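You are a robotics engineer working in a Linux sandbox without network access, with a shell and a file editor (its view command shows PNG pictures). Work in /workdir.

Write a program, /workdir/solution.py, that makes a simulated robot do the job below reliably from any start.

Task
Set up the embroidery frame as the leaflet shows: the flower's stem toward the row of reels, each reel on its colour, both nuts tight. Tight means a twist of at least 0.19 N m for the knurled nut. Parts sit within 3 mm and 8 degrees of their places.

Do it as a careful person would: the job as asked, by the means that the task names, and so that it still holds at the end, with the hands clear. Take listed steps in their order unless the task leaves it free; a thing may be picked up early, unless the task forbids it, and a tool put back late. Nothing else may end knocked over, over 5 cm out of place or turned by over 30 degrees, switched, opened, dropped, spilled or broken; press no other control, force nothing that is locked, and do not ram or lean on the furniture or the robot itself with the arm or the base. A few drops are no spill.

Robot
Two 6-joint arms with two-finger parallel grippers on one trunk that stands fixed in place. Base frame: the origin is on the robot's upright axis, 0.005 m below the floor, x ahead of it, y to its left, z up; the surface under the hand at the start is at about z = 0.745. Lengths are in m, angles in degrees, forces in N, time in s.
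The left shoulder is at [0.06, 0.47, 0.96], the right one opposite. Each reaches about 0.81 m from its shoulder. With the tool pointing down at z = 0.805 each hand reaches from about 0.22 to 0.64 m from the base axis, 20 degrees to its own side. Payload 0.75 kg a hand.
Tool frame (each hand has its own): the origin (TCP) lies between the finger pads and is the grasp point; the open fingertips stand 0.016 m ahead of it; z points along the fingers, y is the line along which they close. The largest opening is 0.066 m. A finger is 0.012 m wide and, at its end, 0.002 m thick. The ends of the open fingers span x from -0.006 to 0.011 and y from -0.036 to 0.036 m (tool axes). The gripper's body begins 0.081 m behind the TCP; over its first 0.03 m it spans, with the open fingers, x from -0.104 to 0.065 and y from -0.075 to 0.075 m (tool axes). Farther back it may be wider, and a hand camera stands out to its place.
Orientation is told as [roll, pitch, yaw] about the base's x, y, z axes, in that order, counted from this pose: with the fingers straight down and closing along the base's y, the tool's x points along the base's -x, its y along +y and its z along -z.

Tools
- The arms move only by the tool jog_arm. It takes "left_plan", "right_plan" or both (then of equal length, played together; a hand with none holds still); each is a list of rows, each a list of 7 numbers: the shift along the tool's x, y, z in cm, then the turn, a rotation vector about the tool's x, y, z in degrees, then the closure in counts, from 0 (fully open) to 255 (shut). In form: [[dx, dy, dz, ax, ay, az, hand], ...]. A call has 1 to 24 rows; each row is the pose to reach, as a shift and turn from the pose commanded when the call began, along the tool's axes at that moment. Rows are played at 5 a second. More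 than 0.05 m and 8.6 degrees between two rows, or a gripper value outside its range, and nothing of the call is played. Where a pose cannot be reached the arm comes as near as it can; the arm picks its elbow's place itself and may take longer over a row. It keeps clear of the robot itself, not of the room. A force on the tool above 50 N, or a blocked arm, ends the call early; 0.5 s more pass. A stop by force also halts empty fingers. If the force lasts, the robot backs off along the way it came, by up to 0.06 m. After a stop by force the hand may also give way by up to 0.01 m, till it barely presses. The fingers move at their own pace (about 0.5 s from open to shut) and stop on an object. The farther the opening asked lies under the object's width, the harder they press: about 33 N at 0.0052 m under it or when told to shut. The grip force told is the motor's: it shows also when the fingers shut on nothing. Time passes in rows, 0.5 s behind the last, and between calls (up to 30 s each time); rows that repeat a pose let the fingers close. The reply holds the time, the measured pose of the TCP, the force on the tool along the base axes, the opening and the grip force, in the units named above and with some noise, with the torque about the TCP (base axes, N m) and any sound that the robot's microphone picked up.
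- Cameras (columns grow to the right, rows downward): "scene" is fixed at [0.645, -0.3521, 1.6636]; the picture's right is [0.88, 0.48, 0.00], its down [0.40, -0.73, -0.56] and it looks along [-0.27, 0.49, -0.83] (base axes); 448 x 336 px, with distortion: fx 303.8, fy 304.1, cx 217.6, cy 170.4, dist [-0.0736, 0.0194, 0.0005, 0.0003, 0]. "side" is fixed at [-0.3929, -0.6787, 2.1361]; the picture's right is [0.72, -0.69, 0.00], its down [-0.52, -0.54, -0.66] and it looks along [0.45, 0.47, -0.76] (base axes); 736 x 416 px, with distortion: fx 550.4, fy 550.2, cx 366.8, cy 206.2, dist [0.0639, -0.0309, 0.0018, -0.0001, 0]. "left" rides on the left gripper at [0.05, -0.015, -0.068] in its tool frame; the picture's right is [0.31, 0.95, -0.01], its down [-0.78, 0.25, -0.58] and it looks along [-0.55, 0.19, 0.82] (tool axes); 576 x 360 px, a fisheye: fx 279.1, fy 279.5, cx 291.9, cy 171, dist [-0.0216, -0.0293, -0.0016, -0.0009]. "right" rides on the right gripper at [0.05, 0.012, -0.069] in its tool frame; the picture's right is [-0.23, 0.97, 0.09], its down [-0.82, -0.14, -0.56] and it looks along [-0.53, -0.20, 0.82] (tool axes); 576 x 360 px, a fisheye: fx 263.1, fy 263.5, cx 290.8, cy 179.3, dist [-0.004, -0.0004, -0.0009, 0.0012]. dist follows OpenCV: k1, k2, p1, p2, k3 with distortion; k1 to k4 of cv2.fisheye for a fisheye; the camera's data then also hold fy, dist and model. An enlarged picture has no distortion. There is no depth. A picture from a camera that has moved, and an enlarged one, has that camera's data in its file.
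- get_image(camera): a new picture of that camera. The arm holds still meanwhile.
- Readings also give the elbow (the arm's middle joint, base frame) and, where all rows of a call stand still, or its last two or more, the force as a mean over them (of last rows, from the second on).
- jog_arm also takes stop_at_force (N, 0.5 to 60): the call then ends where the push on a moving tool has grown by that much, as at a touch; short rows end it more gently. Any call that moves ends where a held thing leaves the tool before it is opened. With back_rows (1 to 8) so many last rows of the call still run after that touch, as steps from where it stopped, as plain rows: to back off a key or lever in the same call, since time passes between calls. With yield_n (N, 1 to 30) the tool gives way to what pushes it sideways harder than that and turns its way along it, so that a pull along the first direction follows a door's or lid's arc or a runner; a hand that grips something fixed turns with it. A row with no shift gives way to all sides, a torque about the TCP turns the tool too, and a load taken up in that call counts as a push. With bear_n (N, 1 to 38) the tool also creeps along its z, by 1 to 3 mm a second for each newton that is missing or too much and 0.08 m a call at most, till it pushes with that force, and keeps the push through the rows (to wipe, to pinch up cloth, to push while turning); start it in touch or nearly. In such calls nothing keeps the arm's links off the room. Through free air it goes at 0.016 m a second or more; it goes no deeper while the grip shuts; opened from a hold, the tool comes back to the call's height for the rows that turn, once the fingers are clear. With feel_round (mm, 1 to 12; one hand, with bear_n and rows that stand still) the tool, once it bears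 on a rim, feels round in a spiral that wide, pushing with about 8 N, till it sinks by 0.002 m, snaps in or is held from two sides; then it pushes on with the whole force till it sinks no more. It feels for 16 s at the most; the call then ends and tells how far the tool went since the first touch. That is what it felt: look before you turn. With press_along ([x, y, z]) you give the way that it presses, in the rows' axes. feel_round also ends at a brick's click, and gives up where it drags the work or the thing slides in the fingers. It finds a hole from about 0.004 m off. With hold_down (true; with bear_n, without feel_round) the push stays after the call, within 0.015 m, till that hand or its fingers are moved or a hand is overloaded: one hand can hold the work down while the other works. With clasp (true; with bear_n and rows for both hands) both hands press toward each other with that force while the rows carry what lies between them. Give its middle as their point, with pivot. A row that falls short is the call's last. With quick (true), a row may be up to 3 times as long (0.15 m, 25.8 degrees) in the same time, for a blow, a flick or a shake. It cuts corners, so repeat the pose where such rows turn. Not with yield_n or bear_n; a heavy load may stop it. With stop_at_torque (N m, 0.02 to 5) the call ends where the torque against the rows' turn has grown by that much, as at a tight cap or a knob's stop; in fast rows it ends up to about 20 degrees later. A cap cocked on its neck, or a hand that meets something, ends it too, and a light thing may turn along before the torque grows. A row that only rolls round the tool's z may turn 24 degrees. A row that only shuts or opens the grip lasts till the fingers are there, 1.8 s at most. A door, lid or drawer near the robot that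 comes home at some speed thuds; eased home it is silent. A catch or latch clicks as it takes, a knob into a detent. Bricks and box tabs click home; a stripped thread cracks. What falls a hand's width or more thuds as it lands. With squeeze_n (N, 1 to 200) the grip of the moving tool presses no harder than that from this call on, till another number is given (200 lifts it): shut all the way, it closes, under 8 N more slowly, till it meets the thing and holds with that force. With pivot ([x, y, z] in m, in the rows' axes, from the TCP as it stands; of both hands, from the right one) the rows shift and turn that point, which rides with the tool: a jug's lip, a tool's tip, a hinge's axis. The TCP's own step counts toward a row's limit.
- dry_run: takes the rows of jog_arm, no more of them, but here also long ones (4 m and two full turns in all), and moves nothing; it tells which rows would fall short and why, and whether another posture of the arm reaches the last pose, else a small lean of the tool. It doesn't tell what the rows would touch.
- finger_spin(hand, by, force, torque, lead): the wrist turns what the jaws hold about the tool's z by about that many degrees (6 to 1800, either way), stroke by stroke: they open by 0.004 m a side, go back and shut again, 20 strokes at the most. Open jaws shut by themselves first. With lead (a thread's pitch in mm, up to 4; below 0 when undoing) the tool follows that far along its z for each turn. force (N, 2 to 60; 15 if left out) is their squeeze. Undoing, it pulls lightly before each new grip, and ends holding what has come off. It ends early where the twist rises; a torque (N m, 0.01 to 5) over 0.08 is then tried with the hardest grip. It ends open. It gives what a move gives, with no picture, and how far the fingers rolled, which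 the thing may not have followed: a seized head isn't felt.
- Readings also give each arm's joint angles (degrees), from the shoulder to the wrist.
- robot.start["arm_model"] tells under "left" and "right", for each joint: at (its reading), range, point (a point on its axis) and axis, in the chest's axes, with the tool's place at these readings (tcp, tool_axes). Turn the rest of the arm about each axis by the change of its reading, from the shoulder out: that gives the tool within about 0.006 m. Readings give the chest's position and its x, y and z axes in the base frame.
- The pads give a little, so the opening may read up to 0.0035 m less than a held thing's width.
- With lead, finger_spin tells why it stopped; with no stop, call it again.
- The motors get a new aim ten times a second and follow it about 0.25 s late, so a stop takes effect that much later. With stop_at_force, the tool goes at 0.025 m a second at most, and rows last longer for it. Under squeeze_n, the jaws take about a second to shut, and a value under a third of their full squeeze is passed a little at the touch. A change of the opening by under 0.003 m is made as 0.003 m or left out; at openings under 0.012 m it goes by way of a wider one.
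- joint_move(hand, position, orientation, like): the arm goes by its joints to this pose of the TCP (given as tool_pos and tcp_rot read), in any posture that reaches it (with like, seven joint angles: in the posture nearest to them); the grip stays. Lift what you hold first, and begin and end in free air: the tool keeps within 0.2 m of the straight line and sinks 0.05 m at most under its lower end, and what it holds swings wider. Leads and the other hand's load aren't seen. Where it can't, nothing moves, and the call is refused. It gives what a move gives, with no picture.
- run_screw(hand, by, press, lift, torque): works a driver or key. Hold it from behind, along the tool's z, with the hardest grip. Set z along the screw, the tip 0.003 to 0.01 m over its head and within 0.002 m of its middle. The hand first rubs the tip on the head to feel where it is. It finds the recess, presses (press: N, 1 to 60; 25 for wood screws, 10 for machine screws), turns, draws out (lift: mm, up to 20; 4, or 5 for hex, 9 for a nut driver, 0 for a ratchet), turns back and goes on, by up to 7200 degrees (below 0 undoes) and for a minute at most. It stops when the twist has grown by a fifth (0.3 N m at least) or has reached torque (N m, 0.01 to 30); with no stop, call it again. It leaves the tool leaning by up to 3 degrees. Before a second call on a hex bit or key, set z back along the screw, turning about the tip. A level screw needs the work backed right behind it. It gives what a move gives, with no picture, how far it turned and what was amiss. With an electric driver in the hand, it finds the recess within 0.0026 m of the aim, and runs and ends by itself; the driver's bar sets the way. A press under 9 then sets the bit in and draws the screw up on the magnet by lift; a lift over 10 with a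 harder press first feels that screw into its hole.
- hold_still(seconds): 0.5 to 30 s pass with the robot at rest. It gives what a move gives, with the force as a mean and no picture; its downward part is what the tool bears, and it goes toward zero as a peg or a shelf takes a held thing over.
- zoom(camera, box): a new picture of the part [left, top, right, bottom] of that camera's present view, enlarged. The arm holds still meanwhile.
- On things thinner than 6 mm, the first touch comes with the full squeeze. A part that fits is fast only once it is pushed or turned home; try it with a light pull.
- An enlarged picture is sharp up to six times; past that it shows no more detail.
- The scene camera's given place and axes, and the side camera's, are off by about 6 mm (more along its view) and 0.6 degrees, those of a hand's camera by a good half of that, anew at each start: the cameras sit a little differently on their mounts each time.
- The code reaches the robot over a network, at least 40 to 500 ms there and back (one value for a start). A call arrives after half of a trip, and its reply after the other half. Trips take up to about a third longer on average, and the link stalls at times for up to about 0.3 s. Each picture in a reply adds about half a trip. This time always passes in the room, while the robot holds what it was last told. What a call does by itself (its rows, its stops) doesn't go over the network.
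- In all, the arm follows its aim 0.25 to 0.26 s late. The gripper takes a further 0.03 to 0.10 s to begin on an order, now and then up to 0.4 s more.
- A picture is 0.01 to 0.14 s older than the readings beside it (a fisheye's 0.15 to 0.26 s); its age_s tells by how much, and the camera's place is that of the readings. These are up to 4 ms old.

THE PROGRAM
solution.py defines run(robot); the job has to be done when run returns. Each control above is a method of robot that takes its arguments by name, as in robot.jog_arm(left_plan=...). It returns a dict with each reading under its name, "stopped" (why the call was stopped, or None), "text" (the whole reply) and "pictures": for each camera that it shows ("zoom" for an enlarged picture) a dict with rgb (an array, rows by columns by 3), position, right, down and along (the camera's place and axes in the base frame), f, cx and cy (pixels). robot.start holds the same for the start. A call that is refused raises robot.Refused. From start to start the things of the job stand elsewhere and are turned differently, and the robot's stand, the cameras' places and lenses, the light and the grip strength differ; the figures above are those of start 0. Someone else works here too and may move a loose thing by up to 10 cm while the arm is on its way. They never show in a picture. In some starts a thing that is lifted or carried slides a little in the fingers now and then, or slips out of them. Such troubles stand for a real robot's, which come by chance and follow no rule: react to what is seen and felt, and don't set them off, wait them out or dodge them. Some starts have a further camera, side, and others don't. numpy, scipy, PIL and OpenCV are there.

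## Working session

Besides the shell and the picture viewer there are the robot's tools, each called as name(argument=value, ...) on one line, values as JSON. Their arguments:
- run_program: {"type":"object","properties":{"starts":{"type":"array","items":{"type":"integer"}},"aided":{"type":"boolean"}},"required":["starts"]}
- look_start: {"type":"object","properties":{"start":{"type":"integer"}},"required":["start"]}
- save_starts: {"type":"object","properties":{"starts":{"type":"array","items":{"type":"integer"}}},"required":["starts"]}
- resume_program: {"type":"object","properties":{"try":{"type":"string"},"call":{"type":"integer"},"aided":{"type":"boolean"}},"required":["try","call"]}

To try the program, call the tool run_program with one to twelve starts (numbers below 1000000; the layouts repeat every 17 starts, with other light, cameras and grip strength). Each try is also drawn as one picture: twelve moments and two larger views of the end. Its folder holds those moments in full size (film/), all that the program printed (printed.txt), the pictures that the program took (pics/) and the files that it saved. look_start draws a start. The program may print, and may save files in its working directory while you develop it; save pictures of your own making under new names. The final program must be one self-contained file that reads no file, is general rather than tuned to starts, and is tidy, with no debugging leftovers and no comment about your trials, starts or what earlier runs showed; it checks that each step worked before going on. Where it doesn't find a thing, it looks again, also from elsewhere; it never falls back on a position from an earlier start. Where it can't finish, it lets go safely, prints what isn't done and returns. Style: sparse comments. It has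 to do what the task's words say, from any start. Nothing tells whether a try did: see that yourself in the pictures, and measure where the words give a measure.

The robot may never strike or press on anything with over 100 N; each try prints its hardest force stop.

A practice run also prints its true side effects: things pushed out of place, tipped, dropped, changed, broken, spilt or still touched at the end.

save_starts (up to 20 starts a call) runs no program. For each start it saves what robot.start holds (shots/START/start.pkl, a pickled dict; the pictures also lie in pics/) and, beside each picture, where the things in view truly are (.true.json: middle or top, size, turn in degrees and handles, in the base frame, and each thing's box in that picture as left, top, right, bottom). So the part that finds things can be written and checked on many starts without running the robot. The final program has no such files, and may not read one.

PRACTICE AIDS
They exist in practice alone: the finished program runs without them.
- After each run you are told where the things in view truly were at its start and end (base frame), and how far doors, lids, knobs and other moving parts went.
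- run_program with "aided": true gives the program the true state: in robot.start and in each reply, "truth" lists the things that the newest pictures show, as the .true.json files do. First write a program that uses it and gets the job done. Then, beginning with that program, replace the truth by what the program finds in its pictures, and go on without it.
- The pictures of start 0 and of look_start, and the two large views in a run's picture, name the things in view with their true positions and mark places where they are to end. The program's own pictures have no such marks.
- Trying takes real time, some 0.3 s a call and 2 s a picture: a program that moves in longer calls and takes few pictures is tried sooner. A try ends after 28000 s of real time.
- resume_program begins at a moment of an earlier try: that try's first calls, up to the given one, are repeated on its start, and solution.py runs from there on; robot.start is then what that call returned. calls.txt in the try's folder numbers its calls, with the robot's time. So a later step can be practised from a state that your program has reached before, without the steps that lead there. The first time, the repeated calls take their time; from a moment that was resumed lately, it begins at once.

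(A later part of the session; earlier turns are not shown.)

```bash
cd /workdir && cat src/c_shapes.py src/b_solids.py; cat dev/hooks.py dev/x_slip.py dev/x_s1.py dev/x_res.py dev/off.py
```

```text
# ---------------------------------------------------------------- the kit, in mm at its nominal size

MAT, WOOD, DARK, SHADED = (140, 125, 160), (213, 170, 125), (116, 82, 68), (60, 40, 34)
BRASS, STEEL, RED, WHITE = (235, 200, 90), (200, 193, 208), (178, 58, 64), (238, 228, 240)
HOLE, BLACK, PETAL, CHROME = (38, 25, 20), (35, 35, 35), (228, 130, 168), (200, 194, 207)
FLOSS = {'pink': (248, 150, 196), 'green': (75, 143, 100), 'yellow': (240, 193, 56)}

BOARD_TOP, PEG_TOP, THREAD_END, ROD_TOP, WELL_TOP = 24, 58, 103.7, 114.8, 31.5
RODS = ((-90, 32.7), (90, 32.7))
PEGS = ((-100, -75.4), (-55, -75.4), (-10, -75.4))
WELL, BLOOM = (75, -71.3), (0, 17)
HEIGHT = dict(base=BOARD_TOP, cushion=36.4, post=50, cradle=20.4, hoop=16, ring=10, nut=15,
              **dict.fromkeys(FLOSS, 38))
RADIUS = dict(cushion=22, post=13, cradle=74, hoop=64, ring=74, nut=13, **dict.fromkeys(FLOSS, 12.2))
LEDGE, RIM = 4, 11
PITCH, LEAD_IN, THREAD = 1.25, 2.5, 12


def base_solids(colours=()):
    solids = [box(-129.7, 129.7, -107.1, 107.1, 3.5, 22.8, WOOD),
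              Tube(27, BOARD_TOP, WELL_TOP - .3, BRASS, side=(125, 85, 30), bore=23, at=WELL)]
    for at in RODS:
        solids += [Tube(3.9, BOARD_TOP, THREAD_END, STEEL, side=(160, 120, 84), at=at, edges='s'),
                   Tube(3.9, THREAD_END, 113.2, STEEL, side=STEEL, at=at)]
    for at, colour in zip(PEGS, colours):
        solids += [spot(17.9, BOARD_TOP + .3, FLOSS[colour], at),
                   Tube(3, BOARD_TOP, PEG_TOP - 2, WOOD, side=(155, 113, 70), at=at, edges='s')]
    return solids


def spot(radius, z, colour=HOLE, at=(0, 0), edges='t'):
    return Tube(radius, z - .1, z + .05, colour, at=at, edges=edges)


def ears(start, height, colour):
    return [solid for side in (-1, 1) for solid in
            (box(side * start, side * 105.7, -13.9, 13.9, 0, height, colour), spot(4.4, height, at=(side * 90, 0)))]


def tipped(kind, tips, scale):
    """The pose of a part that rests over the origin, tipped by so many quarter turns."""
    if not tips:
        return np.eye(4)
    origin = (-HEIGHT[kind] / 2, 0, RADIUS[kind]) if tips == 1 else (0, 0, HEIGHT[kind])
    return pose(np.multiply(origin, MM * scale), rot_y(tips * 90 * DEG))


def finger(side):
    cuts = np.array([(-1.6, 8.5, .17, 1.83, 15.7), (-14.3, 15.3, 3.65, 18.1, -20), (-14, 19, 4, 27.5, -41),
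                     (-14, 24.8, 4.5, 27, -43.3), (-14, 27.5, 6, 27.3, -49.3), (-14, 17, 10, 32, -70)])
    cuts[:, 2:4] *= side
    return [Block(low, high, BLACK, side=BLACK, edges='ts' if high[4] > 0 else '') for high, low in zip(cuts, cuts[1:])]


SHAPES = {
    'base': base_solids(),
    'cushion': [Tube(21.8, 0, 20, SHADED, side=SHADED, edges='sb'), Dome(21.2, 5, 36, RED, side=(200, 140, 140))],
    'post': [Tube(13, 40, 50, DARK, edges='ts'), Tube(9.5, 14, 40, DARK, edges=''),
             Tube(13, 0, 14, SHADED, side=SHADED, edges='sb'), spot(4.5, 50)],
    'cradle': [Tube(74, 0, RIM, WOOD, bore=66), Tube(67, 0, LEDGE, WOOD, bore=56.9), *ears(70.4, 20.4, WOOD)],
    'hoop': [Tube(64, 0, 15.6, WOOD, bore=56.8), Tube(58, 0, 1.5, WHITE, edges=''),
             spot(20, 1.6, PETAL, BLOOM, ''), spot(6.1, 1.7, FLOSS['yellow'], BLOOM)],
    'ring': [Tube(74, 0, 10, DARK, bore=59), *ears(68, 10, DARK)],
    'nut': [Tube(12, 14, 15, CHROME, side=(90, 80, 90), edges='t'),
            Tube(12.8, 0, 14, (100, 90, 105), side=(100, 90, 105), edges=''), spot(4.4, 15, (35, 33, 37))],
    'leaflet': [Block((-210, 210, -96.5, -94, 4.5), (-210, 210, 52.8, 55, 266.6), WHITE, side=WHITE)],
    **{name: [Tube(12.4, 35, 38, WOOD, edges='t'), Tube(11.9, 3, 35, colour, edges='s'),
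              Tube(12.4, 0, 3, WOOD, edges='b'), spot(3.5, 38)] for name, colour in FLOSS.items()},
}
# The small parts as they are lit when they have fallen over.
FALLEN = {
    'cushion': [Tube(21.8, 0, 20, DARK, side=DARK), SHAPES['cushion'][1]],
    'post': [Tube(9.5, 14, 36, DARK, side=DARK, edges='s'), Tube(13, 36, 50, SHADED, side=DARK, edges='ts'),
             Tube(13, 0, 14, SHADED, side=DARK, edges='sb')],
    'nut': [Tube(12.55, 3.9, 15, CHROME, side=CHROME), Tube(8.1, 0, 3.9, CHROME, side=CHROME, edges='sb'),
            spot(4.4, 0, (35, 33, 37), edges='b')],
    **{name: [Tube(11.9, 3, 35, colour, side=colour, edges='s'), Tube(12.4, 35, 38, (130, 95, 65), side=WOOD),
              Tube(12.4, 0, 3, (130, 95, 65), side=WOOD)] for name, colour in FLOSS.items()},
}
FINGERS = {side: finger(side) for side in (-1, 1)}
PLATFORM = [box(-300, 180, -600, 600, 770, 850, BLACK)]
WALL = [box(-900, 900, 100, 200, 0, 900, WHITE)]
BACK = [box(610, 900, -900, 900, 0, 270, WHITE)]
LINKS = ([box(-22, 22, -25, 25, 0, 270, BLACK), box(-25, 85, -50, 50, 260, 330, BLACK),
          box(-60, 60, -60, 60, -100, 50, BLACK)],
         [box(-22, 22, -35, 35, 0, 320, BLACK)],
         [box(-25, 35, -65, 65, -115, -72, BLACK), box(-104, -25, -28, 28, -135, -81, BLACK),
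          box(-30, 30, -35, 35, -215, -115, BLACK), box(35, 68, -32, 32, -100, -66, BLACK)])


# ---------------------------------------------------------------- solids

class Tube:
    """An upright cylinder, hollow if it has a bore. Sizes are given in mm."""

    def __init__(self, radius, z0, z1, top, side=None, bore=0, at=(0, 0), edges='tsb'):
        self.radius, self.bore, self.z0, self.z1 = radius * MM, bore * MM, z0 * MM, z1 * MM
        self.at, self.kinds = np.array(at) * MM, edges
        self.colours = np.array([np.multiply(top, .52) if side is None else side, top], float)
        self.middle = np.append(self.at, (self.z0 + self.z1) / 2)
        self.reach = np.hypot(self.radius, (self.z1 - self.z0) / 2)

    def _crossings(self, eye, d, radius):
        o = eye[:2] - self.at
        a, b = (d[:, :2] ** 2).sum(1) + 1e-12, d[:, :2] @ o
        square = b * b - a * (o @ o - radius * radius)
        root = np.sqrt(np.abs(square)) * np.sign(square)
        return (-b - root) / a, (-b + root) / a

    def hit(self, eye, d):
        dz = np.where(np.abs(d[:, 2]) < 1e-9, 1e-9, d[:, 2])
        ta, tb = (self.z1 - eye[2]) / dz, (self.z0 - eye[2]) / dz
        lid = np.minimum(ta, tb)
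        enter, leave = self._crossings(eye, d, self.radius)
        enter, leave = np.maximum(enter, lid), np.minimum(leave, np.maximum(ta, tb))
        if self.bore:
            near, far = self._crossings(eye, d, self.bore)
            enter = np.where((near < enter) & (enter < far), far, enter)
        return np.where((enter < leave) & (enter > 0), enter, np.inf), enter == lid

    def edges(self, eye, spacing):
        for radius in filter(None, (self.radius, self.bore)):
            for kind, z in (('t', self.z1), ('b', self.z0)):
                if kind in self.kinds:
                    a = np.linspace(0, 2 * np.pi, int(np.clip(2 * np.pi * radius / spacing, 10, 110)), endpoint=False)
                    c, s = np.cos(a), np.sin(a)
                    yield np.c_[self.at + radius * np.c_[c, s], z + 0 * a], np.c_[-s, c, 0 * a]
        o = eye[:2] - self.at
        if 's' in self.kinds and norm(o) > 1.3 * self.radius:
            n = int(np.clip((self.z1 - self.z0) * norm(o) / norm(eye - self.middle) / spacing, 1, 30))
            z = self.z0 + (np.arange(n) + .5) / n * (self.z1 - self.z0)
            for sign in (-1, 1):
                a = np.arctan2(o[1], o[0]) + sign * np.arccos(self.radius / norm(o))
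                rim = self.at + self.radius * np.array([np.cos(a), np.sin(a)])
                yield np.c_[np.tile(rim, (n, 1)), z], np.tile(UP, (n, 1))

    def distance(self, P):
        r = norm(P[..., :2] - self.at)
        aside = np.maximum(r - self.radius, self.bore - r) if self.bore else r - self.radius
        return np.maximum(aside, np.maximum(P[..., 2] - self.z1, self.z0 - P[..., 2]))

    def skin(self, spacing):
        rim = self.at + circle(self.radius, int(2 * np.pi * self.radius / spacing) + 3)
        return np.vstack([level(rim, self.z0), level(rim, self.z1)])


class Dome(Tube):
    """The spheroid within a cylinder; its side colour is the sheen at its outline."""

    def _rounded(self, eye):
        axes = np.array([self.radius, self.radius, (self.z1 - self.z0) / 2])
        return axes, (eye - self.middle) / axes

    def hit(self, eye, d):
        axes, o = self._rounded(eye)
        a, b = ((d / axes) ** 2).sum(1), d / axes @ o
        square = b * b - a * (o @ o - 1)
        return np.where((square > 0) & (b < 0), (-b - np.sqrt(np.abs(square))) / a, np.inf), square > .17 * a

    def edges(self, eye, spacing):
        axes, o = self._rounded(eye)
        across = np.linalg.svd(o[None])[2][1:]
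        ring = circle(1, int(np.clip(2 * np.pi * self.radius / spacing, 10, 110)))
        yield (self.middle + (o / (o @ o) + ring @ across * np.sqrt(abs(1 - 1 / (o @ o)))) * axes,
               unit(ring[:, ::-1] * [-1, 1] @ across * axes))


class Block:
    """The solid between two rectangles (x0, x1, y0, y1, z), in mm."""
    FACES = ((4, 5, 6), (0, 1, 2), (0, 1, 5), (1, 2, 6), (2, 3, 7), (3, 0, 4))
    EDGES = {'t': ((4, 5), (5, 6), (6, 7), (7, 4)), 'b': ((0, 1), (1, 2), (2, 3), (3, 0)),
             's': ((0, 4), (1, 5), (2, 6), (3, 7))}

    def __init__(self, low, high, top, side=None, edges='tsb'):
        self.corners = np.array([(r[i], r[j], r[4]) for r in (low, high)
                                 for i, j in ((0, 2), (1, 2), (1, 3), (0, 3))]) * MM
        self.kinds = edges
        self.colours = np.array([np.multiply(top, .52) if side is None else side, top], float)
        self.middle = self.corners.mean(0)
        self.reach = norm(self.corners - self.middle).max()
        a, b, c = self.corners[np.transpose(self.FACES)]
        normals = unit(np.cross(b - a, c - a) * 1e6)
        self.normals = normals * np.sign(((a - self.middle) * normals).sum(1))[:, None]
        self.offsets = (self.normals * a).sum(1)

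    def hit(self, eye, d):
        slope = d @ self.normals.T + 1e-12
        t = (self.offsets - self.normals @ eye) / slope
        entries = np.where(slope < 0, t, -np.inf)
        enter, leave = entries.max(1), np.where(slope > 0, t, np.inf).min(1)
        return np.where((enter < leave) & (enter > 0), enter, np.inf), entries.argmax(1) == 0

    def edges(self, eye, spacing):
        for kind in self.kinds:
            for i, j in self.EDGES[kind]:
                a, b = self.corners[i], self.corners[j]
                n = int(np.clip(norm(b - a) / spacing, 1, 70))
                yield a + np.outer((np.arange(n) + .5) / n, b - a), np.tile(unit(b - a), (n, 1))

    def distance(self, P):
        return (P @ self.normals.T - self.offsets).max(-1)

    def skin(self, spacing):
        points = self.corners[[[[0, 1], [3, 2]], [[4, 5], [7, 6]]], :]
        for _ in range(3):
            points = np.linspace(*points, int(norm(points[1] - points[0]).max() / spacing) + 2, axis=2)
        outer = np.ones(points.shape[:3], bool)
        outer[1:-1, 1:-1, 1:-1] = False
        return points[outer]


def box(x0, x1, y0, y1, z0, z1, colour, **more):
    return Block((x0, x1, y0, y1, z0), (x0, x1, y0, y1, z1), colour, **more)




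# ======== practice hooks (not in the final program)
import pickle, traceback, time, os, sys
np.set_printoptions(precision=1, suppress=True, linewidth=200)
cv2.setNumThreads(1)
NAMES={'hoop frame base':'base','frame post':'post','hoop cradle':'cradle','hooped flower embroidery':'hoop','clamp ring':'ring','yellow floss reel':'yellow','green floss reel':'green','pink floss reel':'pink','pincushion':'cushion','knurled nut':'nut','embroidery frame leaflet':'leaflet'}
U6=np.array([MM]*3+[DEG]*3)
class Recorder:
    def __init__(self, robot):
        self._r, self.start, self.Refused, self.log = robot, robot.start, robot.Refused, [('start', {}, robot.start)]
        self.truth=[];self.n=0;self.t=0
    def __getattr__(self, name):
        def call(**k):
            try: r = getattr(self._r, name)(**k)
            except self.Refused as e:
                self.log.append((name, k, {'refused': str(e)})); dbg('REFUSED', name, e); raise
            self.n+=1;self.t=r.get('time_s',self.t)
            if r.get('pictures'):
                self.truth=r.get('truth',[])
                for t in self.truth:
                    if t['name'] in NAMES and t['tilt']>20 and (key:=(t['name'],round(t['centre'][0],2),round(t['centre'][1],2))) not in SEEN: SEEN.add(key);dbg('TIPPED',t['name'],t['centre'],t['tilt'])
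            if r.get('stopped'): dbg('STOPPED',name,r['stopped'].split(';')[0])
            extra=[l for l in r['text'].split('\n') if l and not l.startswith(('left_','right_','time_s','chest')) and 'joints allow' not in l and 'stopped in' not in l]
            if name not in('get_image','zoom','joint_move') and (name!='jog_arm' or extra): dbg('TEXT',name,extra)
            self.log.append((name, k, r)); return r
        return call
REC = JOB = OUT = None;SEEN=set()
def dbg(*a):
    print(f'[{REC.n} {REC.t:.0f}s]',*a,file=OUT,flush=True)
def nm(it): return it if isinstance(it,str) else it.kind
def true_of(b):
    w=JOB.world;T=w.pose(b);c=apply(T,UP*(ROD_TOP if b.kind=='base' else HEIGHT[b.kind])*MM*w.scale/2)
    ts=[t for t in REC.truth if NAMES.get(t['name'])==b.kind]
    if not ts: return None,c
    return min(ts,key=lambda t:norm(t['centre']-c)),c
def err(b):
    if not b.known: return 'unknown'
    t,c=true_of(b)
    if t is None: return ''
    tb,cb=true_of(JOB.world.base)
    if tb: JOB.off=cb-tb['centre']
    T=JOB.world.pose(b)
    return f"{b.kind} err {(c-t['centre']-getattr(JOB,'off',0))/MM} tilt {np.arccos(min(T[2,2],1))/DEG:.1f}/{t['tilt']}"+(f" yaw {heading(T)/DEG:.1f}/{t['yaw']}" if b.kind in WALLS else '')
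def wrapm(cls,name,after=None,before=None):
    f=getattr(cls,name,None)
    if f is None: return
    def g(*a,**k):
        if before: before(*a,**k)
        r=f(*a,**k)
        if after: after(r,*a,**k)
        return r
    setattr(cls,name,g)
def snapshot():
    w=JOB.world;ix=lambda p:w.bodies.index(p) if isinstance(p,Body) else p
    return pickle.dumps(dict(w={k:v for k,v in w.__dict__.items() if k not in('bodies','base')},b=[(ix(b.parent),b.local) for b in w.bodies],missed=[b.missed for b in w.bodies],more=[{k:v for k,v in b.__dict__.items() if k in('places','fell')} for b in w.bodies],
        a={h:{k:v for k,v in a.__dict__.items() if k not in('rig','world')} for h,a in JOB.arms.items()},parked=JOB.parked,tight=[ix(b) for b in getattr(JOB,'tight',[])],lens={c:{k:v for k,v in s.__dict__.items() if k not in('soft','rgb')} for c,s in JOB.rig.lenses.items()},fixed=JOB.rig.fixed))
def restore(robot,blob):
    global JOB
    d=pickle.loads(blob);rig=Rig.__new__(Rig);rig.robot,rig.world,rig.last,rig.fixed=robot,World(),{h+'_contact_force':[0,0,0] for h in HANDS},d['fixed'];w=rig.world;w.__dict__.update(d['w'])
    for b,(p,l) in zip(w.bodies,d['b']): b.parent,b.local=w.bodies[p] if isinstance(p,int) else p,l
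    for b,m in zip(w.bodies,d.get('missed',[])): b.missed=m
    for b,m in zip(w.bodies,d.get('more',[])): b.__dict__.update(m)
    w.base.solids=base_solids(w.pegs);rig.lenses={}
    for c,v in d['lens'].items(): s=rig.lenses[c]=Shot.__new__(Shot);s.__dict__.update(v)
    rig.arms={h:Arm(rig,h) for h in HANDS}
    for h,v in d['a'].items(): rig.arms[h].__dict__.update(v)
    real=globals()['Rig'];globals()['Rig']=lambda r:rig;JOB=Job(robot);globals()['Rig']=real;JOB.parked=d['parked'];JOB.tight={w.bodies[i]:True for i in d.get('tight',[])};return JOB
SNAP={}
def mark(tag): SNAP[('mark',REC.n)]=snapshot();dbg('=== MARK',tag)
def setjob(r,self,*a): globals()['JOB']=self
wrapm(Scout,'__init__',setjob)
for _n in('picture','close_up'): wrapm(Rig,_n,lambda *a,**k:JOB and SNAP.__setitem__(('pic',len(REC.log)-1),snapshot()))
wrapm(World,'observe',lambda r,w,sh,*a,**k:dbg('  see',sh.camera,'z' if sh.model is None else '',' '.join(f'{nm(k)[:4]}:{v[0]:.2f}/{v[1]}' for k,v in r.items()),*[f'| {err(b)} doubt {w.doubt(b,w.base,w.pose(b)[:3,3])/MM:.2f}' for b in w.bodies if b.known and b.parent in HANDS]))
wrapm(Sight,'anchor',lambda r,s:dbg('  anchor',s.shot.camera,r))
wrapm(Sight,'find',lambda r,s,b,*a,**k:r and dbg('  found',b.kind,*a,err(b) if b.kind!='leaflet' else ''))
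wrapm(Planner,'carry',lambda r,p,b,*a,**k:dbg('carry',b.kind,r[0].hand,f'cost {r[0].cost:.1f} tilt {np.arcsin(-r[0].grasp.tool[2,0])/DEG:.0f}',r[1],r[0].goal[:3,3].round(3).tolist(),'tips',quarters(r[0].source),quarters(r[0].goal),f'w {r[0].grasp.width:.3f}'))
wrapm(Arm,'nudge',None,lambda a,e,*x,**k:dbg('    nudge',e/U6))
wrapm(Arm,'grip',lambda r,a,*x,**k:dbg('  grip',a.hand,f'{a.opening/MM:.1f} -> {a.width/MM:.1f}',a.rig.last[a.hand+'_gripper_force']))
wrapm(Arm,'follow',lambda r,a,path,*x,**k:dbg('    moved',a.hand,len(path),'miss',gap(forward(a.hand,path[-1]),forward(a.hand,a.q))/U6,'F',a.rig.last[a.hand+'_contact_force']))
def seated(j,s):
    if not s.body.known: return 'unknown'
    return gap(j.seat(s),j.world.pose(s.body)@pose(R=rot_z(0 if s.body.kind=='hoop' else heading(j.world.pose(j.world.base))-heading(j.world.pose(s.body)))))/U6
wrapm(Job,'advance',lambda r,j,s:dbg('seat error',seated(j,s),j.done(s)),lambda j,s:mark('advance '+nm(s.body)))
def tn(b):
    t=true_of(b)[0];tb=true_of(JOB.world.base)[0]
    return t and (t['centre'][2],t['yaw'],t['tilt']),tb and (tb['centre'][:2],tb['yaw'])
wrapm(Job,'turn',lambda r,j,arm,n,a,s,t,*x:dbg(f'turn {a/DEG:.0f} {t} stop {bool(r)} w {arm.width} Tz',j.rig.last[arm.hand+'_ft_torque'][2],'before',tn(n)))
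wrapm(Planner,'stroke',lambda r,*a:dbg('stroke',r[0].hand,f'tilt {np.arcsin(-r[1][2,0])/DEG:.0f}',r[2]))
wrapm(Job,'release',lambda r,j,arm,b,*a,**k:dbg('placed',err(b),j.world.x[b.slot]/U6))
def rel(j,b,m):
    T=j.world.pose(b);v=T[:3,3]-SHOULDER[b.parent];return (apply(T,probes(b))-apply(m(),probes(b)))@rot_z(np.arctan2(v[1],v[0]))/MM
wrapm(Job,'thrust',lambda r,j,arm,b,m,a,acc:dbg('thrust',b.kind,acc,a/MM,r,*rel(j,b,m)))
wrapm(Job,'coax',lambda r,j,arm,b,m:dbg('coax',b.kind,not j.caught(b,m()).any(),*rel(j,b,m)))
wrapm(Sight,'retrieve',lambda r,s,b,*a:dbg('RETRIEVE',b.kind,r,err(b)))
wrapm(Scout,'examine',lambda r,s,b:dbg('examined found',quarters(s.world.pose(b)),err(b)))
wrapm(Sight,'find_on_base',lambda r,s,b:r and dbg('  found on base',err(b)))
wrapm(Scout,'survey',lambda r,s:dbg('surveyed',f'scale {s.world.scale:.3f}',sorted(s.world.anchored)),lambda s:dbg('SURVEY'))
wrapm(Scout,'study',lambda r,s,sh,*a:(m:=[b.kind for b in s.world.bodies if b.missed and b.known]) and dbg('MISSED',m))
wrapm(Job,'enter',lambda *a,**k:dbg('entered'),lambda *a,**k:dbg('enter'))
_init=Trouble.__init__
Trouble.__init__=lambda self,*a:(_init(self,*a),dbg('TROUBLE',*a))[0]
_run = run
def run(robot):
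    global REC, OUT
    REC = Recorder(robot); t = time.time(); OUT=open('dbg.txt','w')
    try: _run(REC)
    except Exception: print(traceback.format_exc()[-150:]);dbg(traceback.format_exc())
    if JOB: mark('end')
    for l in REC.log:
        for p in l[2].get('pictures',{}).values(): p['rgb']=cv2.imencode('.png',p['rgb'])[1]
    pickle.dump(REC.log, open('log.pkl', 'wb'));pickle.dump(SNAP,open('snap.pkl','wb'))
    print('calls %d, real %.0f s, cpu %.0f s' % (REC.n,time.time() - t, time.process_time()))
# lets chosen parts fall once, soon after they are lifted, as a slip would
_travel=Scout.travel;SLIPPED=set()
def travel(self,arm,T):
    b=self.load(arm);w=self.world
    if b and b not in SLIPPED and b.kind in SLIP:
        SLIPPED.add(b);rng=np.random.default_rng(int(abs(w.scale)*1e6)+w.bodies.index(b))
        if rng.random()<SLIP[b.kind][0]:
            h=rng.uniform(.035,SLIP[b.kind][2]);a=SLIP[b.kind][1]*DEG;G=above(arm.hand,arm.tool,h-.029)
            for _ in range(30):
                G2=pose(G[:3,3],rot(rot_z(rng.uniform(0,7))[0]*a)@G[:3,:3])
                if np.isfinite(strain(arm.solve(raised(G2,.04)))) and np.isfinite(self.planner.crowding([G2],.04,self.planner.obstacles(b))[0]) and np.abs(arm.solve(G2)-arm.q).max()<1.3: G=G2;break
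            arm.line(G,.02);arm.grip(arm.width+.014);arm.grip(0);dbg('SLIP',b.kind,h)
            raise Trouble('injected slip')
    return _travel(self,arm,T)
Scout.travel=travel
SLIP={'pink':(.5,25,.06),'green':(.5,25,.06),'yellow':(.5,25,.06),'post':(.7,20,.08),'cushion':(1,0,.11)}
_steps=Job.steps;Job.steps=lambda s:_steps(s)[:6]
def resume(robot):
    import glob
    for f in sorted(glob.glob('/workdir/runs/*/snap.pkl'))[::-1]:
        if f.split('/')[-2] in RES:
            run=f.split('/')[-2];n=RES[run]
            L=pickle.load(open(f.replace('snap','log'),'rb'))
            ref=[l[2] for l in L[:n+1] if 'left_tool_pos' in l[2]][-1]
            mine=robot.start if 'left_tool_pos' in robot.start else robot._r.hold_still(seconds=.5)
            if max(norm(np.subtract(ref[h+'_tool_pos'],mine[h+'_tool_pos'])) for h in HANDS)<.0006:
                return restore(robot,(lambda S:S.get(('mark',n)) or S['pic',n])(pickle.load(open(f,'rb'))))
    raise Exception('no snapshot')
import sys,pickle,time,glob;sys.path.insert(0,'/workdir/dev')
for f in sorted(glob.glob('/workdir/src/*.py')): exec(compile(open(f).read(),f,'exec'))
from mont import mont
np.set_printoptions(precision=2,suppress=True,linewidth=200)
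NAMES={'hoop frame base':'base','frame post':'post','hoop cradle':'cradle','hooped flower embroidery':'hoop','clamp ring':'ring','yellow floss reel':'yellow','green floss reel':'green','pink floss reel':'pink','pincushion':'cushion','knurled nut':'nut','embroidery frame leaflet':'leaflet'}
def load(run):
    L=pickle.load(open(f'/workdir/runs/{run}/log.pkl','rb'))
    for l in L:
        for p in l[2].get('pictures',{}).values():
            if p['rgb'].ndim<3: p['rgb']=cv2.imdecode(p['rgb'],1)
    return L
def snaps(run): return pickle.load(open(f'/workdir/runs/{run}/snap.pkl','rb'))
def world_of(blob):
    d=pickle.loads(blob);w=World();w.__dict__.update(d['w'])
    for b,(p,l) in zip(w.bodies,d['b']): b.parent,b.local=w.bodies[p] if isinstance(p,int) else p,l
    w.base.solids=base_solids(w.pegs);return w
def shot_of(L,i):
    c,p=list(L[i][2]['pictures'].items())[0]
    if p['rgb'].ndim<3: p={**p,'rgb':cv2.imdecode(p['rgb'],1)}
    return Shot(L[i][1]['camera'],p)
class Fake:
    def __init__(s,L): s.start=L[0][2]
def truths(L):
    th={}
    for n,k,r in L:
        for t in r.get('truth',[]):
            if t['name'] in NAMES: th.setdefault((t['name'],tuple(np.round(t['centre'],2))),t)
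    return [(NAMES[t['name']],pose([*t['centre'][:2],t['foot_top_z'][0]],rot_z(t['yaw']*DEG)),t) for t in th.values()]
def draw(w,sh,z=1):
    items,pl,_=w.scene(sh);im=cv2.resize(sh.rgb,None,fx=z,fy=z,interpolation=cv2.INTER_CUBIC)
    E=Edges(sh,pl,[i for i,it in enumerate(items) if it is not None])
    if len(E.owner)==0: return im
    off,st=E.search(sh,4)
    for p,o in zip(E.pixels,np.abs(off).min(1)):
        cv2.circle(im,tuple(np.round((p+.5)*z-.5).astype(int)),1 if z<2 else 2,(0,255,0) if o<1 else (0,0,255) if o<5 else (255,0,0),-1)
    return im
def name(it): return it if isinstance(it,str) else it.kind
def fmt(sc): return ' '.join(f'{name(k)}:{v[0]:.2f}/{v[1]}' for k,v in sc.items())
```

run_program(starts=[300,301,302,303,304,305,306,307,308,309,310,311])

```text
start 300: the program ran to its end; ended at 1403 s after 657 calls; force stops 0; side effects: none; picture: runs/036_start300/film.png
truly, at the start (base frame, m): hoop frame base middle [0.453, -0.122, 0.789], turned -78.0 degrees; frame post middle [0.39, -0.531, 0.757], turned -85.0 degrees; frame post middle [0.52, -0.526, 0.757], turned -98.0 degrees; hoop cradle middle [0.362, 0.163, 0.743], turned -83.0 degrees; hooped flower embroidery middle [0.6, -0.316, 0.74], turned -85.0 degrees; clamp ring middle [0.559, 0.218, 0.737], turned 109.0 degrees; pink floss reel middle [0.414, -0.312, 0.751], turned -68.0 degrees; green floss reel middle [0.479, -0.337, 0.751], turned -157.0 degrees; yellow floss reel middle [0.43, -0.418, 0.751], turned -93.0 degrees; pincushion middle [0.634, -0.223, 0.751], turned 20.0 degrees; knurled nut middle [0.646, -0.488, 0.74], turned 38.0 degrees; knurled nut middle [0.567, -0.489, 0.74], turned 162.0 degrees
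truly, at the end (base frame, m): hoop frame base middle [0.451, -0.122, 0.789], turned -80.0 degrees; frame post middle [0.498, -0.204, 0.781], turned -58.0 degrees; frame post middle [0.467, -0.029, 0.781], turned -28.0 degrees; hoop cradle middle [0.482, -0.115, 0.815], turned -80.0 degrees; hooped flower embroidery middle [0.481, -0.116, 0.817], turned -89.0 degrees; clamp ring middle [0.483, -0.117, 0.83], turned 100.0 degrees; pink floss reel middle [0.36, -0.037, 0.775], turned -52.0 degrees; green floss reel middle [0.368, -0.081, 0.775], turned -131.0 degrees; yellow floss reel middle [0.376, -0.125, 0.775], turned -37.0 degrees; pincushion middle [0.395, -0.206, 0.774], turned 91.0 degrees; knurled nut middle [0.498, -0.203, 0.843], turned 43.0 degrees; knurled nut middle [0.467, -0.029, 0.843], turned 160.0 degrees; chalk box middle [0.362, 0.61, 0.754], turned -164.0 degrees; bead box middle [0.253, 0.591, 0.741], turned -72.0 degrees; mailer leaflet middle [0.631, 0.586, 0.865], turned -80.0 degrees; pink mailer right inner wall middle [0.299, 0.707, 0.734], turned to 0.0 degrees (shut 90.0, open 0.0)
truly, parts that move: pink mailer right inner wall turns from 90 (shut) to 0 (open) degrees: 0 at the start, 0 to 0 on the way, 0 at the end
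The frame is set up.

start 301: the program ran to its end; ended at 1437 s after 783 calls; force stops 0; side effects: none; picture: runs/036_start301/film.png
truly, at the start (base frame, m): hoop frame base middle [0.473, 0.049, 0.803], turned 174.0 degrees; frame post middle [0.343, -0.183, 0.769], turned -107.0 degrees; frame post middle [0.31, -0.242, 0.769], turned -120.0 degrees; hoop cradle middle [0.434, 0.348, 0.754], turned -83.0 degrees; hooped flower embroidery middle [0.713, 0.37, 0.752], turned -7.0 degrees; clamp ring middle [0.533, -0.218, 0.748], turned 84.0 degrees; green floss reel middle [0.457, -0.379, 0.763], turned 5.0 degrees; pink floss reel middle [0.422, -0.236, 0.763], turned 153.0 degrees; yellow floss reel middle [0.583, -0.377, 0.763], turned 61.0 degrees; pincushion middle [0.371, -0.358, 0.762], turned -11.0 degrees; knurled nut middle [0.362, -0.287, 0.751], turned -85.0 degrees; knurled nut middle [0.431, -0.139, 0.751], turned 44.0 degrees
truly, at the end (base frame, m): hoop frame base middle [0.48, 0.05, 0.803], turned 175.0 degrees; frame post middle [0.57, 0.008, 0.794], turned 174.0 degrees; frame post middle [0.385, 0.024, 0.794], turned -139.0 degrees; hoop cradle middle [0.478, 0.016, 0.83], turned -5.0 degrees; hooped flower embroidery middle [0.478, 0.016, 0.832], turned 175.0 degrees; clamp ring middle [0.478, 0.016, 0.846], turned 175.0 degrees; green floss reel middle [0.589, 0.119, 0.788], turned 136.0 degrees; pink floss reel middle [0.543, 0.122, 0.788], turned -153.0 degrees; yellow floss reel middle [0.497, 0.126, 0.788], turned 56.0 degrees; pincushion middle [0.409, 0.129, 0.787], turned 14.0 degrees; knurled nut middle [0.384, 0.024, 0.859], turned -105.0 degrees; knurled nut middle [0.57, 0.008, 0.859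], turned -142.0 degrees; grey thread cone middle [0.545, 0.572, 0.801], turned 110.0 degrees; blank card middle [0.334, -0.713, 0.756], turned -90.0 degrees
The frame is set up.

start 302: the program ran to its end; ended at 1127 s after 595 calls; force stops 0; side effects: none; picture: runs/036_start302/film.png
truly, at the start (base frame, m): hoop frame base middle [0.447, 0.179, 0.802], turned -97.0 degrees; frame post middle [0.284, -0.088, 0.77], turned -93.0 degrees; frame post middle [0.278, 0.121, 0.77], turned -174.0 degrees; hoop cradle middle [0.383, 0.432, 0.755], turned -66.0 degrees; hooped flower embroidery middle [0.49, -0.115, 0.753], turned -48.0 degrees; clamp ring middle [0.629, 0.425, 0.75], turned 165.0 degrees; yellow floss reel middle [0.26, -0.183, 0.764], turned -55.0 degrees; pink floss reel middle [0.51, -0.265, 0.764], turned 118.0 degrees; green floss reel middle [0.318, -0.039, 0.764], turned 47.0 degrees; pincushion middle [0.369, -0.126, 0.763], turned -174.0 degrees; knurled nut middle [0.286, 0.046, 0.753], turned 99.0 degrees; knurled nut middle [0.312, -0.182, 0.753], turned -85.0 degrees
truly, at the end (base frame, m): hoop frame base middle [0.446, 0.179, 0.802], turned -97.0 degrees; frame post middle [0.467, 0.087, 0.794], turned -56.0 degrees; frame post middle [0.489, 0.263, 0.794], turned -136.0 degrees; hoop cradle middle [0.478, 0.175, 0.828], turned -97.0 degrees; hooped flower embroidery middle [0.478, 0.175, 0.83], turned -97.0 degrees; clamp ring middle [0.478, 0.175, 0.843], turned 83.0 degrees; yellow floss reel middle [0.384, 0.286, 0.788], turned 58.0 degrees; pink floss reel middle [0.378, 0.242, 0.788], turned -174.0 degrees; green floss reel middle [0.374, 0.197, 0.788], turned 56.0 degrees; pincushion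 middle [0.368, 0.113, 0.787], turned -89.0 degrees; knurled nut middle [0.489, 0.263, 0.856], turned 87.0 degrees; knurled nut middle [0.467, 0.086, 0.856], turned 148.0 degrees; blank card middle [0.36, -0.606, 0.758], turned -60.0 degrees
The frame is set up.

start 303: the program ran to its end; ended at 1365 s after 669 calls; force stops 0; side effects: none; picture: runs/036_start303/film.png
truly, at the start (base frame, m): hoop frame base middle [0.405, 0.166, 0.805], turned -89.0 degrees; frame post middle [0.339, -0.16, 0.772], turned -85.0 degrees; frame post middle [0.248, -0.085, 0.772], turned -98.0 degrees; hoop cradle middle [0.262, 0.444, 0.756], turned -94.0 degrees; hooped flower embroidery middle [0.478, -0.103, 0.754], turned -63.0 degrees; clamp ring middle [0.58, 0.434, 0.751], turned 39.0 degrees; yellow floss reel middle [0.224, -0.008, 0.765], turned 143.0 degrees; green floss reel middle [0.43, -0.231, 0.765], turned -125.0 degrees; pink floss reel middle [0.24, 0.081, 0.765], turned -117.0 degrees; pincushion middle [0.351, -0.051, 0.765], turned -86.0 degrees; knurled nut middle [0.225, -0.24, 0.754], turned -134.0 degrees; knurled nut middle [0.335, -0.27, 0.754], turned -113.0 degrees; embroidery frame leaflet middle [0.653, 0.059, 0.878], turned -89.0 degrees; grey thread cone middle [0.387, 0.673, 0.804], turned -76.0 degrees
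truly, at the end (base frame, m): hoop frame base middle [0.405, 0.166, 0.805], turned -89.0 degrees; frame post middle [0.438, 0.26, 0.797], turned -115.0 degrees; frame post middle [0.439, 0.073, 0.797], turned -54.0 degrees; hoop cradle middle [0.438, 0.166, 0.833], turned -90.0 degrees; hooped flower embroidery middle [0.438, 0.168, 0.835], turned -91.0 degrees; clamp ring middle [0.439, 0.166, 0.849], turned -90.0 degrees; yellow floss reel middle [0.325, 0.269, 0.791], turned -96.0 degrees; green floss reel middle [0.326, 0.222, 0.791], turned -95.0 degrees; pink floss reel middle [0.327, 0.175, 0.791], turned -9.0 degrees; pincushion middle [0.332, 0.088, 0.79], turned -41.0 degrees; knurled nut middle [0.44, 0.072, 0.862], turned 166.0 degrees; knurled nut middle [0.438, 0.26, 0.862], turned 12.0 degrees; grey thread cone middle [0.387, 0.673, 0.804], turned -76.0 degrees; blank card middle [0.308, -0.603, 0.759], turned -102.0 degrees
The frame is set up.

start 304: the program ran to its end; ended at 1111 s after 569 calls; force stops 0; side effects: none; picture: runs/036_start304/film.png
truly, at the start (base frame, m): hoop frame base middle [0.415, 0.02, 0.79], turned 104.0 degrees; frame post middle [0.379, -0.378, 0.757], turned 65.0 degrees; frame post middle [0.322, -0.167, 0.757], turned -49.0 degrees; hoop cradle middle [0.266, 0.283, 0.742], turned -77.0 degrees; hooped flower embroidery middle [0.562, -0.222, 0.74], turned -37.0 degrees; clamp ring middle [0.514, 0.276, 0.736], turned 17.0 degrees; yellow floss reel middle [0.449, -0.377, 0.751], turned 85.0 degrees; pink floss reel middle [0.363, -0.246, 0.751], turned -118.0 degrees; green floss reel middle [0.421, -0.322, 0.751], turned -36.0 degrees; pincushion middle [0.542, 0.162, 0.75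], turned 21.0 degrees; knurled nut middle [0.383, -0.16, 0.739], turned -107.0 degrees; knurled nut middle [0.528, -0.344, 0.739], turned -34.0 degrees; embroidery frame leaflet middle [0.717, -0.017, 0.864], turned -78.0 degrees
truly, at the end (base frame, m): hoop frame base middle [0.411, 0.025, 0.79], turned 101.0 degrees; frame post middle [0.36, 0.11, 0.782], turned -179.0 degrees; frame post middle [0.396, -0.073, 0.782], turned -68.0 degrees; hoop cradle middle [0.378, 0.018, 0.818], turned -79.0 degrees; hooped flower embroidery middle [0.378, 0.018, 0.82], turned 101.0 degrees; clamp ring middle [0.379, 0.018, 0.833], turned -79.0 degrees; yellow floss reel middle [0.507, -0.062, 0.776], turned 157.0 degrees; pink floss reel middle [0.499, -0.016, 0.776], turned -137.0 degrees; green floss reel middle [0.49, 0.029, 0.776], turned -55.0 degrees; pincushion middle [0.469, 0.115, 0.775], turned 17.0 degrees; knurled nut middle [0.396, -0.073, 0.846], turned 126.0 degrees; knurled nut middle [0.36, 0.109, 0.846], turned 32.0 degrees; chalk box middle [0.293, 0.751, 0.76], turned -68.0 degrees; mailer leaflet middle [0.563, 0.735, 0.864], turned -78.0 degrees
The frame is set up.

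start 305: the program ran to its end; ended at 1161 s after 560 calls; force stops 0; side effects: none; picture: runs/036_start305/film.png
truly, at the start (base frame, m): hoop frame base middle [0.398, 0.057, 0.799], turned -85.0 degrees; frame post middle [0.32, -0.203, 0.764], turned -74.0 degrees; frame post middle [0.259, -0.319, 0.764], turned -86.0 degrees; hoop cradle middle [0.279, 0.317, 0.748], turned -96.0 degrees; hooped flower embroidery middle [0.49, -0.2, 0.746], turned -53.0 degrees; clamp ring middle [0.502, 0.352, 0.743], turned 42.0 degrees; yellow floss reel middle [0.359, -0.177, 0.758], turned -51.0 degrees; pink floss reel middle [0.346, -0.242, 0.758], turned -92.0 degrees; green floss reel middle [0.232, -0.123, 0.758], turned 39.0 degrees; pincushion middle [0.396, -0.356, 0.757], turned -76.0 degrees; knurled nut middle [0.461, -0.393, 0.745], turned 170.0 degrees; knurled nut middle [0.464, -0.316, 0.745], turned 128.0 degrees; embroidery frame leaflet middle [0.663, -0.062, 0.87], turned -87.0 degrees
truly, at the end (base frame, m): hoop frame base middle [0.397, 0.057, 0.799], turned -85.0 degrees; frame post middle [0.441, -0.036, 0.79], turned -24.0 degrees; frame post middle [0.423, 0.156, 0.79], turned -38.0 degrees; hoop cradle middle [0.432, 0.06, 0.827], turned 95.0 degrees; hooped flower embroidery middle [0.431, 0.06, 0.829], turned -84.0 degrees; clamp ring middle [0.432, 0.059, 0.843], turned -85.0 degrees; yellow floss reel middle [0.306, 0.155, 0.783], turned 104.0 degrees; pink floss reel middle [0.311, 0.108, 0.783], turned -132.0 degrees; green floss reel middle [0.316, 0.06, 0.783], turned -90.0 degrees; pincushion middle [0.329, -0.029, 0.782], turned -71.0 degrees; knurled nut middle [0.441, -0.036, 0.857], turned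 -168.0 degrees; knurled nut middle [0.423, 0.156, 0.857], turned -31.0 degrees; grey thread cone middle [0.466, 0.639, 0.799], turned 152.0 degrees; blank card middle [0.344, -0.705, 0.75], turned -70.0 degrees
The frame is set up.

start 306: the program ran to its end; ended at 1267 s after 633 calls; force stops 0; side effects: none; picture: runs/036_start306/film.png
truly, at the start (base frame, m): hoop frame base middle [0.461, 0.186, 0.799], turned -85.0 degrees; frame post middle [0.381, -0.148, 0.768], turned -134.0 degrees; frame post middle [0.34, -0.019, 0.768], turned -80.0 degrees; hoop cradle middle [0.336, 0.49, 0.754], turned -85.0 degrees; hooped flower embroidery middle [0.515, -0.099, 0.752], turned -62.0 degrees; clamp ring middle [0.679, 0.453, 0.75], turned -81.0 degrees; yellow floss reel middle [0.332, 0.045, 0.763], turned 160.0 degrees; green floss reel middle [0.284, -0.124, 0.763], turned -112.0 degrees; pink floss reel middle [0.404, -0.199, 0.763], turned -35.0 degrees; pincushion middle [0.497, -0.205, 0.762], turned -62.0 degrees; knurled nut middle [0.302, -0.197, 0.752], turned 152.0 degrees; knurled nut middle [0.438, -0.239, 0.752], turned -72.0 degrees; embroidery frame leaflet middle [0.715, 0.094, 0.877], turned -93.0 degrees
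truly, at the end (base frame, m): hoop frame base middle [0.455, 0.189, 0.799], turned -84.0 degrees; frame post middle [0.493, 0.107, 0.791], turned -53.0 degrees; frame post middle [0.477, 0.277, 0.791], turned -44.0 degrees; hoop cradle middle [0.485, 0.192, 0.824], turned -85.0 degrees; hooped flower embroidery middle [0.485, 0.192, 0.826], turned -85.0 degrees; clamp ring middle [0.485, 0.192, 0.838], turned -84.0 degrees; yellow floss reel middle [0.375, 0.275, 0.785], turned -169.0 degrees; green floss reel middle [0.379, 0.233, 0.785], turned -121.0 degrees; pink floss reel middle [0.383, 0.191, 0.785], turned 15.0 degrees; pincushion middle [0.395, 0.112, 0.785], turned -116.0 degrees; knurled nut middle [0.477, 0.276, 0.85], turned 82.0 degrees; knurled nut middle [0.493, 0.108, 0.85], turned 139.0 degrees; blank card middle [0.342, -0.542, 0.758], turned -85.0 degrees; grey thread cone middle [0.627, -0.367, 0.803], turned -111.0 degrees; pattern card middle [0.599, -0.576, 0.758], turned -95.0 degrees
The frame is set up.

start 307: the program ran to its end; ended at 1230 s after 603 calls; force stops 0; side effects: none; picture: runs/036_start307/film.png
truly, at the start (base frame, m): hoop frame base middle [0.443, 0.035, 0.803], turned -105.0 degrees; frame post middle [0.309, -0.263, 0.77], turned 133.0 degrees; frame post middle [0.247, -0.334, 0.77], turned -108.0 degrees; hoop cradle middle [0.484, 0.336, 0.755], turned -99.0 degrees; hooped flower embroidery middle [0.497, -0.23, 0.753], turned -81.0 degrees; clamp ring middle [0.72, 0.286, 0.75], turned 17.0 degrees; pink floss reel middle [0.342, -0.315, 0.764], turned 98.0 degrees; green floss reel middle [0.541, -0.385, 0.764], turned 97.0 degrees; yellow floss reel middle [0.359, -0.254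, 0.764], turned -129.0 degrees; pincushion middle [0.38, -0.148, 0.763], turned 11.0 degrees; knurled nut middle [0.367, -0.201, 0.753], turned -144.0 degrees; knurled nut middle [0.248, -0.258, 0.753], turned 144.0 degrees; black thread cone middle [0.449, -0.557, 0.806], turned -163.0 degrees; pattern card middle [0.481, -0.743, 0.758], turned -77.0 degrees; blank card middle [0.231, -0.692, 0.758], turned -117.0 degrees; embroidery frame leaflet middle [0.732, -0.13, 0.878], turned -105.0 degrees
truly, at the end (base frame, m): hoop frame base middle [0.442, 0.036, 0.803], turned -105.0 degrees; frame post middle [0.496, 0.114, 0.794], turned 164.0 degrees; frame post middle [0.45, -0.06, 0.794], turned 118.0 degrees; hoop cradle middle [0.474, 0.027, 0.829], turned 75.0 degrees; hooped flower embroidery middle [0.474, 0.026, 0.831], turned -105.0 degrees; clamp ring middle [0.473, 0.026, 0.844], turned -105.0 degrees; pink floss reel middle [0.394, 0.152, 0.788], turned 9.0 degrees; green floss reel middle [0.383, 0.108, 0.788], turned -172.0 degrees; yellow floss reel middle [0.372, 0.065, 0.788], turned -51.0 degrees; pincushion middle [0.353, -0.019, 0.787], turned 57.0 degrees; knurled nut middle [0.496, 0.114, 0.857], turned -48.0 degrees; knurled nut middle [0.45, -0.06, 0.857], turned 10.0 degrees; black thread cone middle [0.449, -0.557, 0.806], turned -163.0 degrees; blank card middle [0.231, -0.692, 0.758], turned -117.0 degrees
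The frame is set up.

start 308: the program ran to its end; ended at 1609 s after 867 calls; force stops 0; side effects: none; picture: runs/036_start308/film.png
truly, at the start (base frame, m): hoop frame base middle [0.48, -0.008, 0.79], turned -108.0 degrees; frame post middle [0.293, -0.093, 0.76], turned 7.0 degrees; frame post middle [0.206, -0.373, 0.76], turned 160.0 degrees; hoop cradle middle [0.377, 0.298, 0.747], turned -96.0 degrees; hooped flower embroidery middle [0.461, -0.249, 0.745], turned -171.0 degrees; clamp ring middle [0.725, 0.225, 0.742], turned -38.0 degrees; pink floss reel middle [0.34, -0.237, 0.755], turned -144.0 degrees; green floss reel middle [0.254, -0.276, 0.755], turned 14.0 degrees; yellow floss reel middle [0.45, -0.446, 0.755], turned 149.0 degrees; pincushion middle [0.427, -0.391, 0.754], turned -172.0 degrees; knurled nut middle [0.364, -0.399, 0.744], turned -169.0 degrees; knurled nut middle [0.27, -0.36, 0.744], turned 40.0 degrees; embroidery frame leaflet middle [0.677, -0.216, 0.87], turned -100.0 degrees
truly, at the end (base frame, m): hoop frame base middle [0.49, -0.007, 0.79], turned -114.0 degrees; frame post middle [0.551, 0.057, 0.783], turned 13.0 degrees; frame post middle [0.484, -0.095, 0.783], turned 76.0 degrees; hoop cradle middle [0.518, -0.019, 0.815], turned 66.0 degrees; hooped flower embroidery middle [0.518, -0.018, 0.817], turned -113.0 degrees; clamp ring middle [0.518, -0.019, 0.829], turned -114.0 degrees; pink floss reel middle [0.463, 0.106, 0.777], turned -50.0 degrees; green floss reel middle [0.446, 0.068, 0.777], turned -85.0 degrees; yellow floss reel middle [0.43, 0.03, 0.777], turned -127.0 degrees; pincushion middle [0.403, -0.044, 0.776], turned -119.0 degrees; knurled nut middle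 [0.485, -0.095, 0.841], turned -80.0 degrees; knurled nut middle [0.551, 0.058, 0.841], turned -61.0 degrees; pencil cup middle [0.514, 0.514, 0.785], turned -66.0 degrees; bead box middle [0.483, 0.709, 0.746], turned 87.0 degrees
The frame is set up.

start 309: the program ran to its end; ended at 1319 s after 638 calls; force stops 0; side effects: none; picture: runs/036_start309/film.png
truly, at the start (base frame, m): hoop frame base middle [0.436, 0.092, 0.792], turned -82.0 degrees; frame post middle [0.454, -0.301, 0.759], turned -130.0 degrees; frame post middle [0.634, -0.282, 0.759], turned -114.0 degrees; hoop cradle middle [0.306, 0.342, 0.744], turned -66.0 degrees; hooped flower embroidery middle [0.57, -0.125, 0.741], turned -47.0 degrees; clamp ring middle [0.598, 0.41, 0.738], turned 45.0 degrees; pink floss reel middle [0.293, -0.003, 0.753], turned -71.0 degrees; green floss reel middle [0.517, -0.309, 0.753], turned 152.0 degrees; yellow floss reel middle [0.312, -0.061, 0.753], turned -66.0 degrees; pincushion middle [0.406, -0.086, 0.752], turned -154.0 degrees; knurled nut middle [0.416, -0.253, 0.741], turned -148.0 degrees; knurled nut middle [0.353, -0.282, 0.741], turned -55.0 degrees
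truly, at the end (base frame, m): hoop frame base middle [0.438, 0.094, 0.792], turned -81.0 degrees; frame post middle [0.456, 0.191, 0.783], turned -106.0 degrees; frame post middle [0.485, 0.009, 0.783], turned -75.0 degrees; hoop cradle middle [0.471, 0.099, 0.819], turned 99.0 degrees; hooped flower embroidery middle [0.471, 0.099, 0.821], turned -81.0 degrees; clamp ring middle [0.471, 0.099, 0.835], turned 99.0 degrees; pink floss reel middle [0.346, 0.183, 0.777], turned -47.0 degrees; green floss reel middle [0.352, 0.138, 0.777], turned -64.0 degrees; yellow floss reel middle [0.36, 0.092, 0.777], turned -73.0 degrees; pincushion middle [0.377, 0.007, 0.777], turned 170.0 degrees; knurled nut middle [0.485, 0.008, 0.848], turned 134.0 degrees; knurled nut middle [0.456, 0.19, 0.848], turned -6.0 degrees; grey thread cone middle [0.637, -0.394, 0.791], turned -31.0 degrees; blank card middle [0.501, -0.677, 0.746], turned -72.0 degrees
The frame is set up.

start 310: the program ran to its end; ended at 1493 s after 781 calls; force stops 0; side effects: none; picture: runs/036_start310/film.png
truly, at the start (base frame, m): hoop frame base middle [0.433, 0.048, 0.803], turned -79.0 degrees; frame post middle [0.56, -0.116, 0.768], turned -84.0 degrees; frame post middle [0.35, -0.311, 0.768], turned -62.0 degrees; hoop cradle middle [0.307, 0.343, 0.752], turned -105.0 degrees; hooped flower embroidery middle [0.611, 0.35, 0.749], turned 108.0 degrees; clamp ring middle [0.496, -0.264, 0.746], turned 124.0 degrees; yellow floss reel middle [0.304, -0.137, 0.761], turned 2.0 degrees; green floss reel middle [0.491, -0.126, 0.761], turned 28.0 degrees; pink floss reel middle [0.257, -0.218, 0.761], turned -65.0 degrees; pincushion middle [0.352, -0.174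, 0.761], turned -43.0 degrees; knurled nut middle [0.362, -0.239, 0.749], turned -19.0 degrees; knurled nut middle [0.283, -0.33, 0.749], turned -133.0 degrees; embroidery frame leaflet middle [0.697, -0.054, 0.874], turned -88.0 degrees
truly, at the end (base frame, m): hoop frame base middle [0.436, 0.045, 0.803], turned -78.0 degrees; frame post middle [0.49, -0.042, 0.794], turned -73.0 degrees; frame post middle [0.451, 0.147, 0.794], turned -15.0 degrees; hoop cradle middle [0.47, 0.052, 0.831], turned 102.0 degrees; hooped flower embroidery middle [0.471, 0.052, 0.833], turned -77.0 degrees; clamp ring middle [0.471, 0.052, 0.848], turned 102.0 degrees; yellow floss reel middle [0.334, 0.134, 0.787], turned 59.0 degrees; green floss reel middle [0.345, 0.086, 0.787], turned 55.0 degrees; pink floss reel middle [0.355, 0.039, 0.787], turned -143.0 degrees; pincushion middle [0.378, -0.05, 0.786], turned -32.0 degrees; knurled nut middle [0.451, 0.147, 0.861], turned 127.0 degrees; knurled nut middle [0.49, -0.043, 0.861], turned -123.0 degrees; grey thread cone middle [0.544, -0.516, 0.804], turned 150.0 degrees; blank card middle [0.426, -0.714, 0.754], turned -69.0 degrees
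The frame is set up.

start 311: the program ran to its end; ended at 2008 s after 895 calls; force stops 0; side effects: none; picture: runs/036_start311/film.png
truly, at the start (base frame, m): hoop frame base middle [0.412, 0.071, 0.796], turned 172.0 degrees; frame post middle [0.411, -0.308, 0.761], turned -61.0 degrees; frame post middle [0.388, -0.146, 0.761], turned -18.0 degrees; hoop cradle middle [0.361, 0.332, 0.745], turned -106.0 degrees; hooped flower embroidery middle [0.513, -0.183, 0.743], turned -63.0 degrees; clamp ring middle [0.566, 0.363, 0.74], turned -46.0 degrees; green floss reel middle [0.397, -0.209, 0.755], turned 39.0 degrees; yellow floss reel middle [0.306, -0.108, 0.755], turned 176.0 degrees; pink floss reel middle [0.376, -0.371, 0.755], turned -121.0 degrees; pincushion middle [0.323, -0.286, 0.754], turned -2.0 degrees; knurled nut middle [0.396, -0.253, 0.743], turned 138.0 degrees; knurled nut middle [0.471, -0.3, 0.743], turned -12.0 degrees; embroidery frame leaflet middle [0.726, -0.061, 0.867], turned -90.0 degrees; black thread cone middle [0.499, -0.511, 0.796], turned -155.0 degrees
truly, at the end (base frame, m): hoop frame base middle [0.413, 0.072, 0.796], turned 173.0 degrees; frame post middle [0.313, 0.051, 0.787], turned -54.0 degrees; frame post middle [0.504, 0.026, 0.787], turned 38.0 degrees; hoop cradle middle [0.409, 0.038, 0.825], turned -8.0 degrees; hooped flower embroidery middle [0.411, 0.038, 0.827], turned 173.0 degrees; clamp ring middle [0.409, 0.038, 0.841], turned -7.0 degrees; green floss reel middle [0.53, 0.138, 0.781], turned 18.0 degrees; yellow floss reel middle [0.482, 0.145, 0.781], turned -159.0 degrees; pink floss reel middle [0.435, 0.151, 0.781], turned 11.0 degrees; pincushion middle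 [0.345, 0.158, 0.78], turned 70.0 degrees; knurled nut middle [0.313, 0.05, 0.854], turned 58.0 degrees; knurled nut middle [0.504, 0.025, 0.854], turned -106.0 degrees; black thread cone middle [0.499, -0.511, 0.796], turned -155.0 degrees; blank card middle [0.361, -0.663, 0.748], turned -81.0 degrees; pencil cup middle [0.555, 0.596, 0.782], turned -145.0 degrees
The frame is set up.
```

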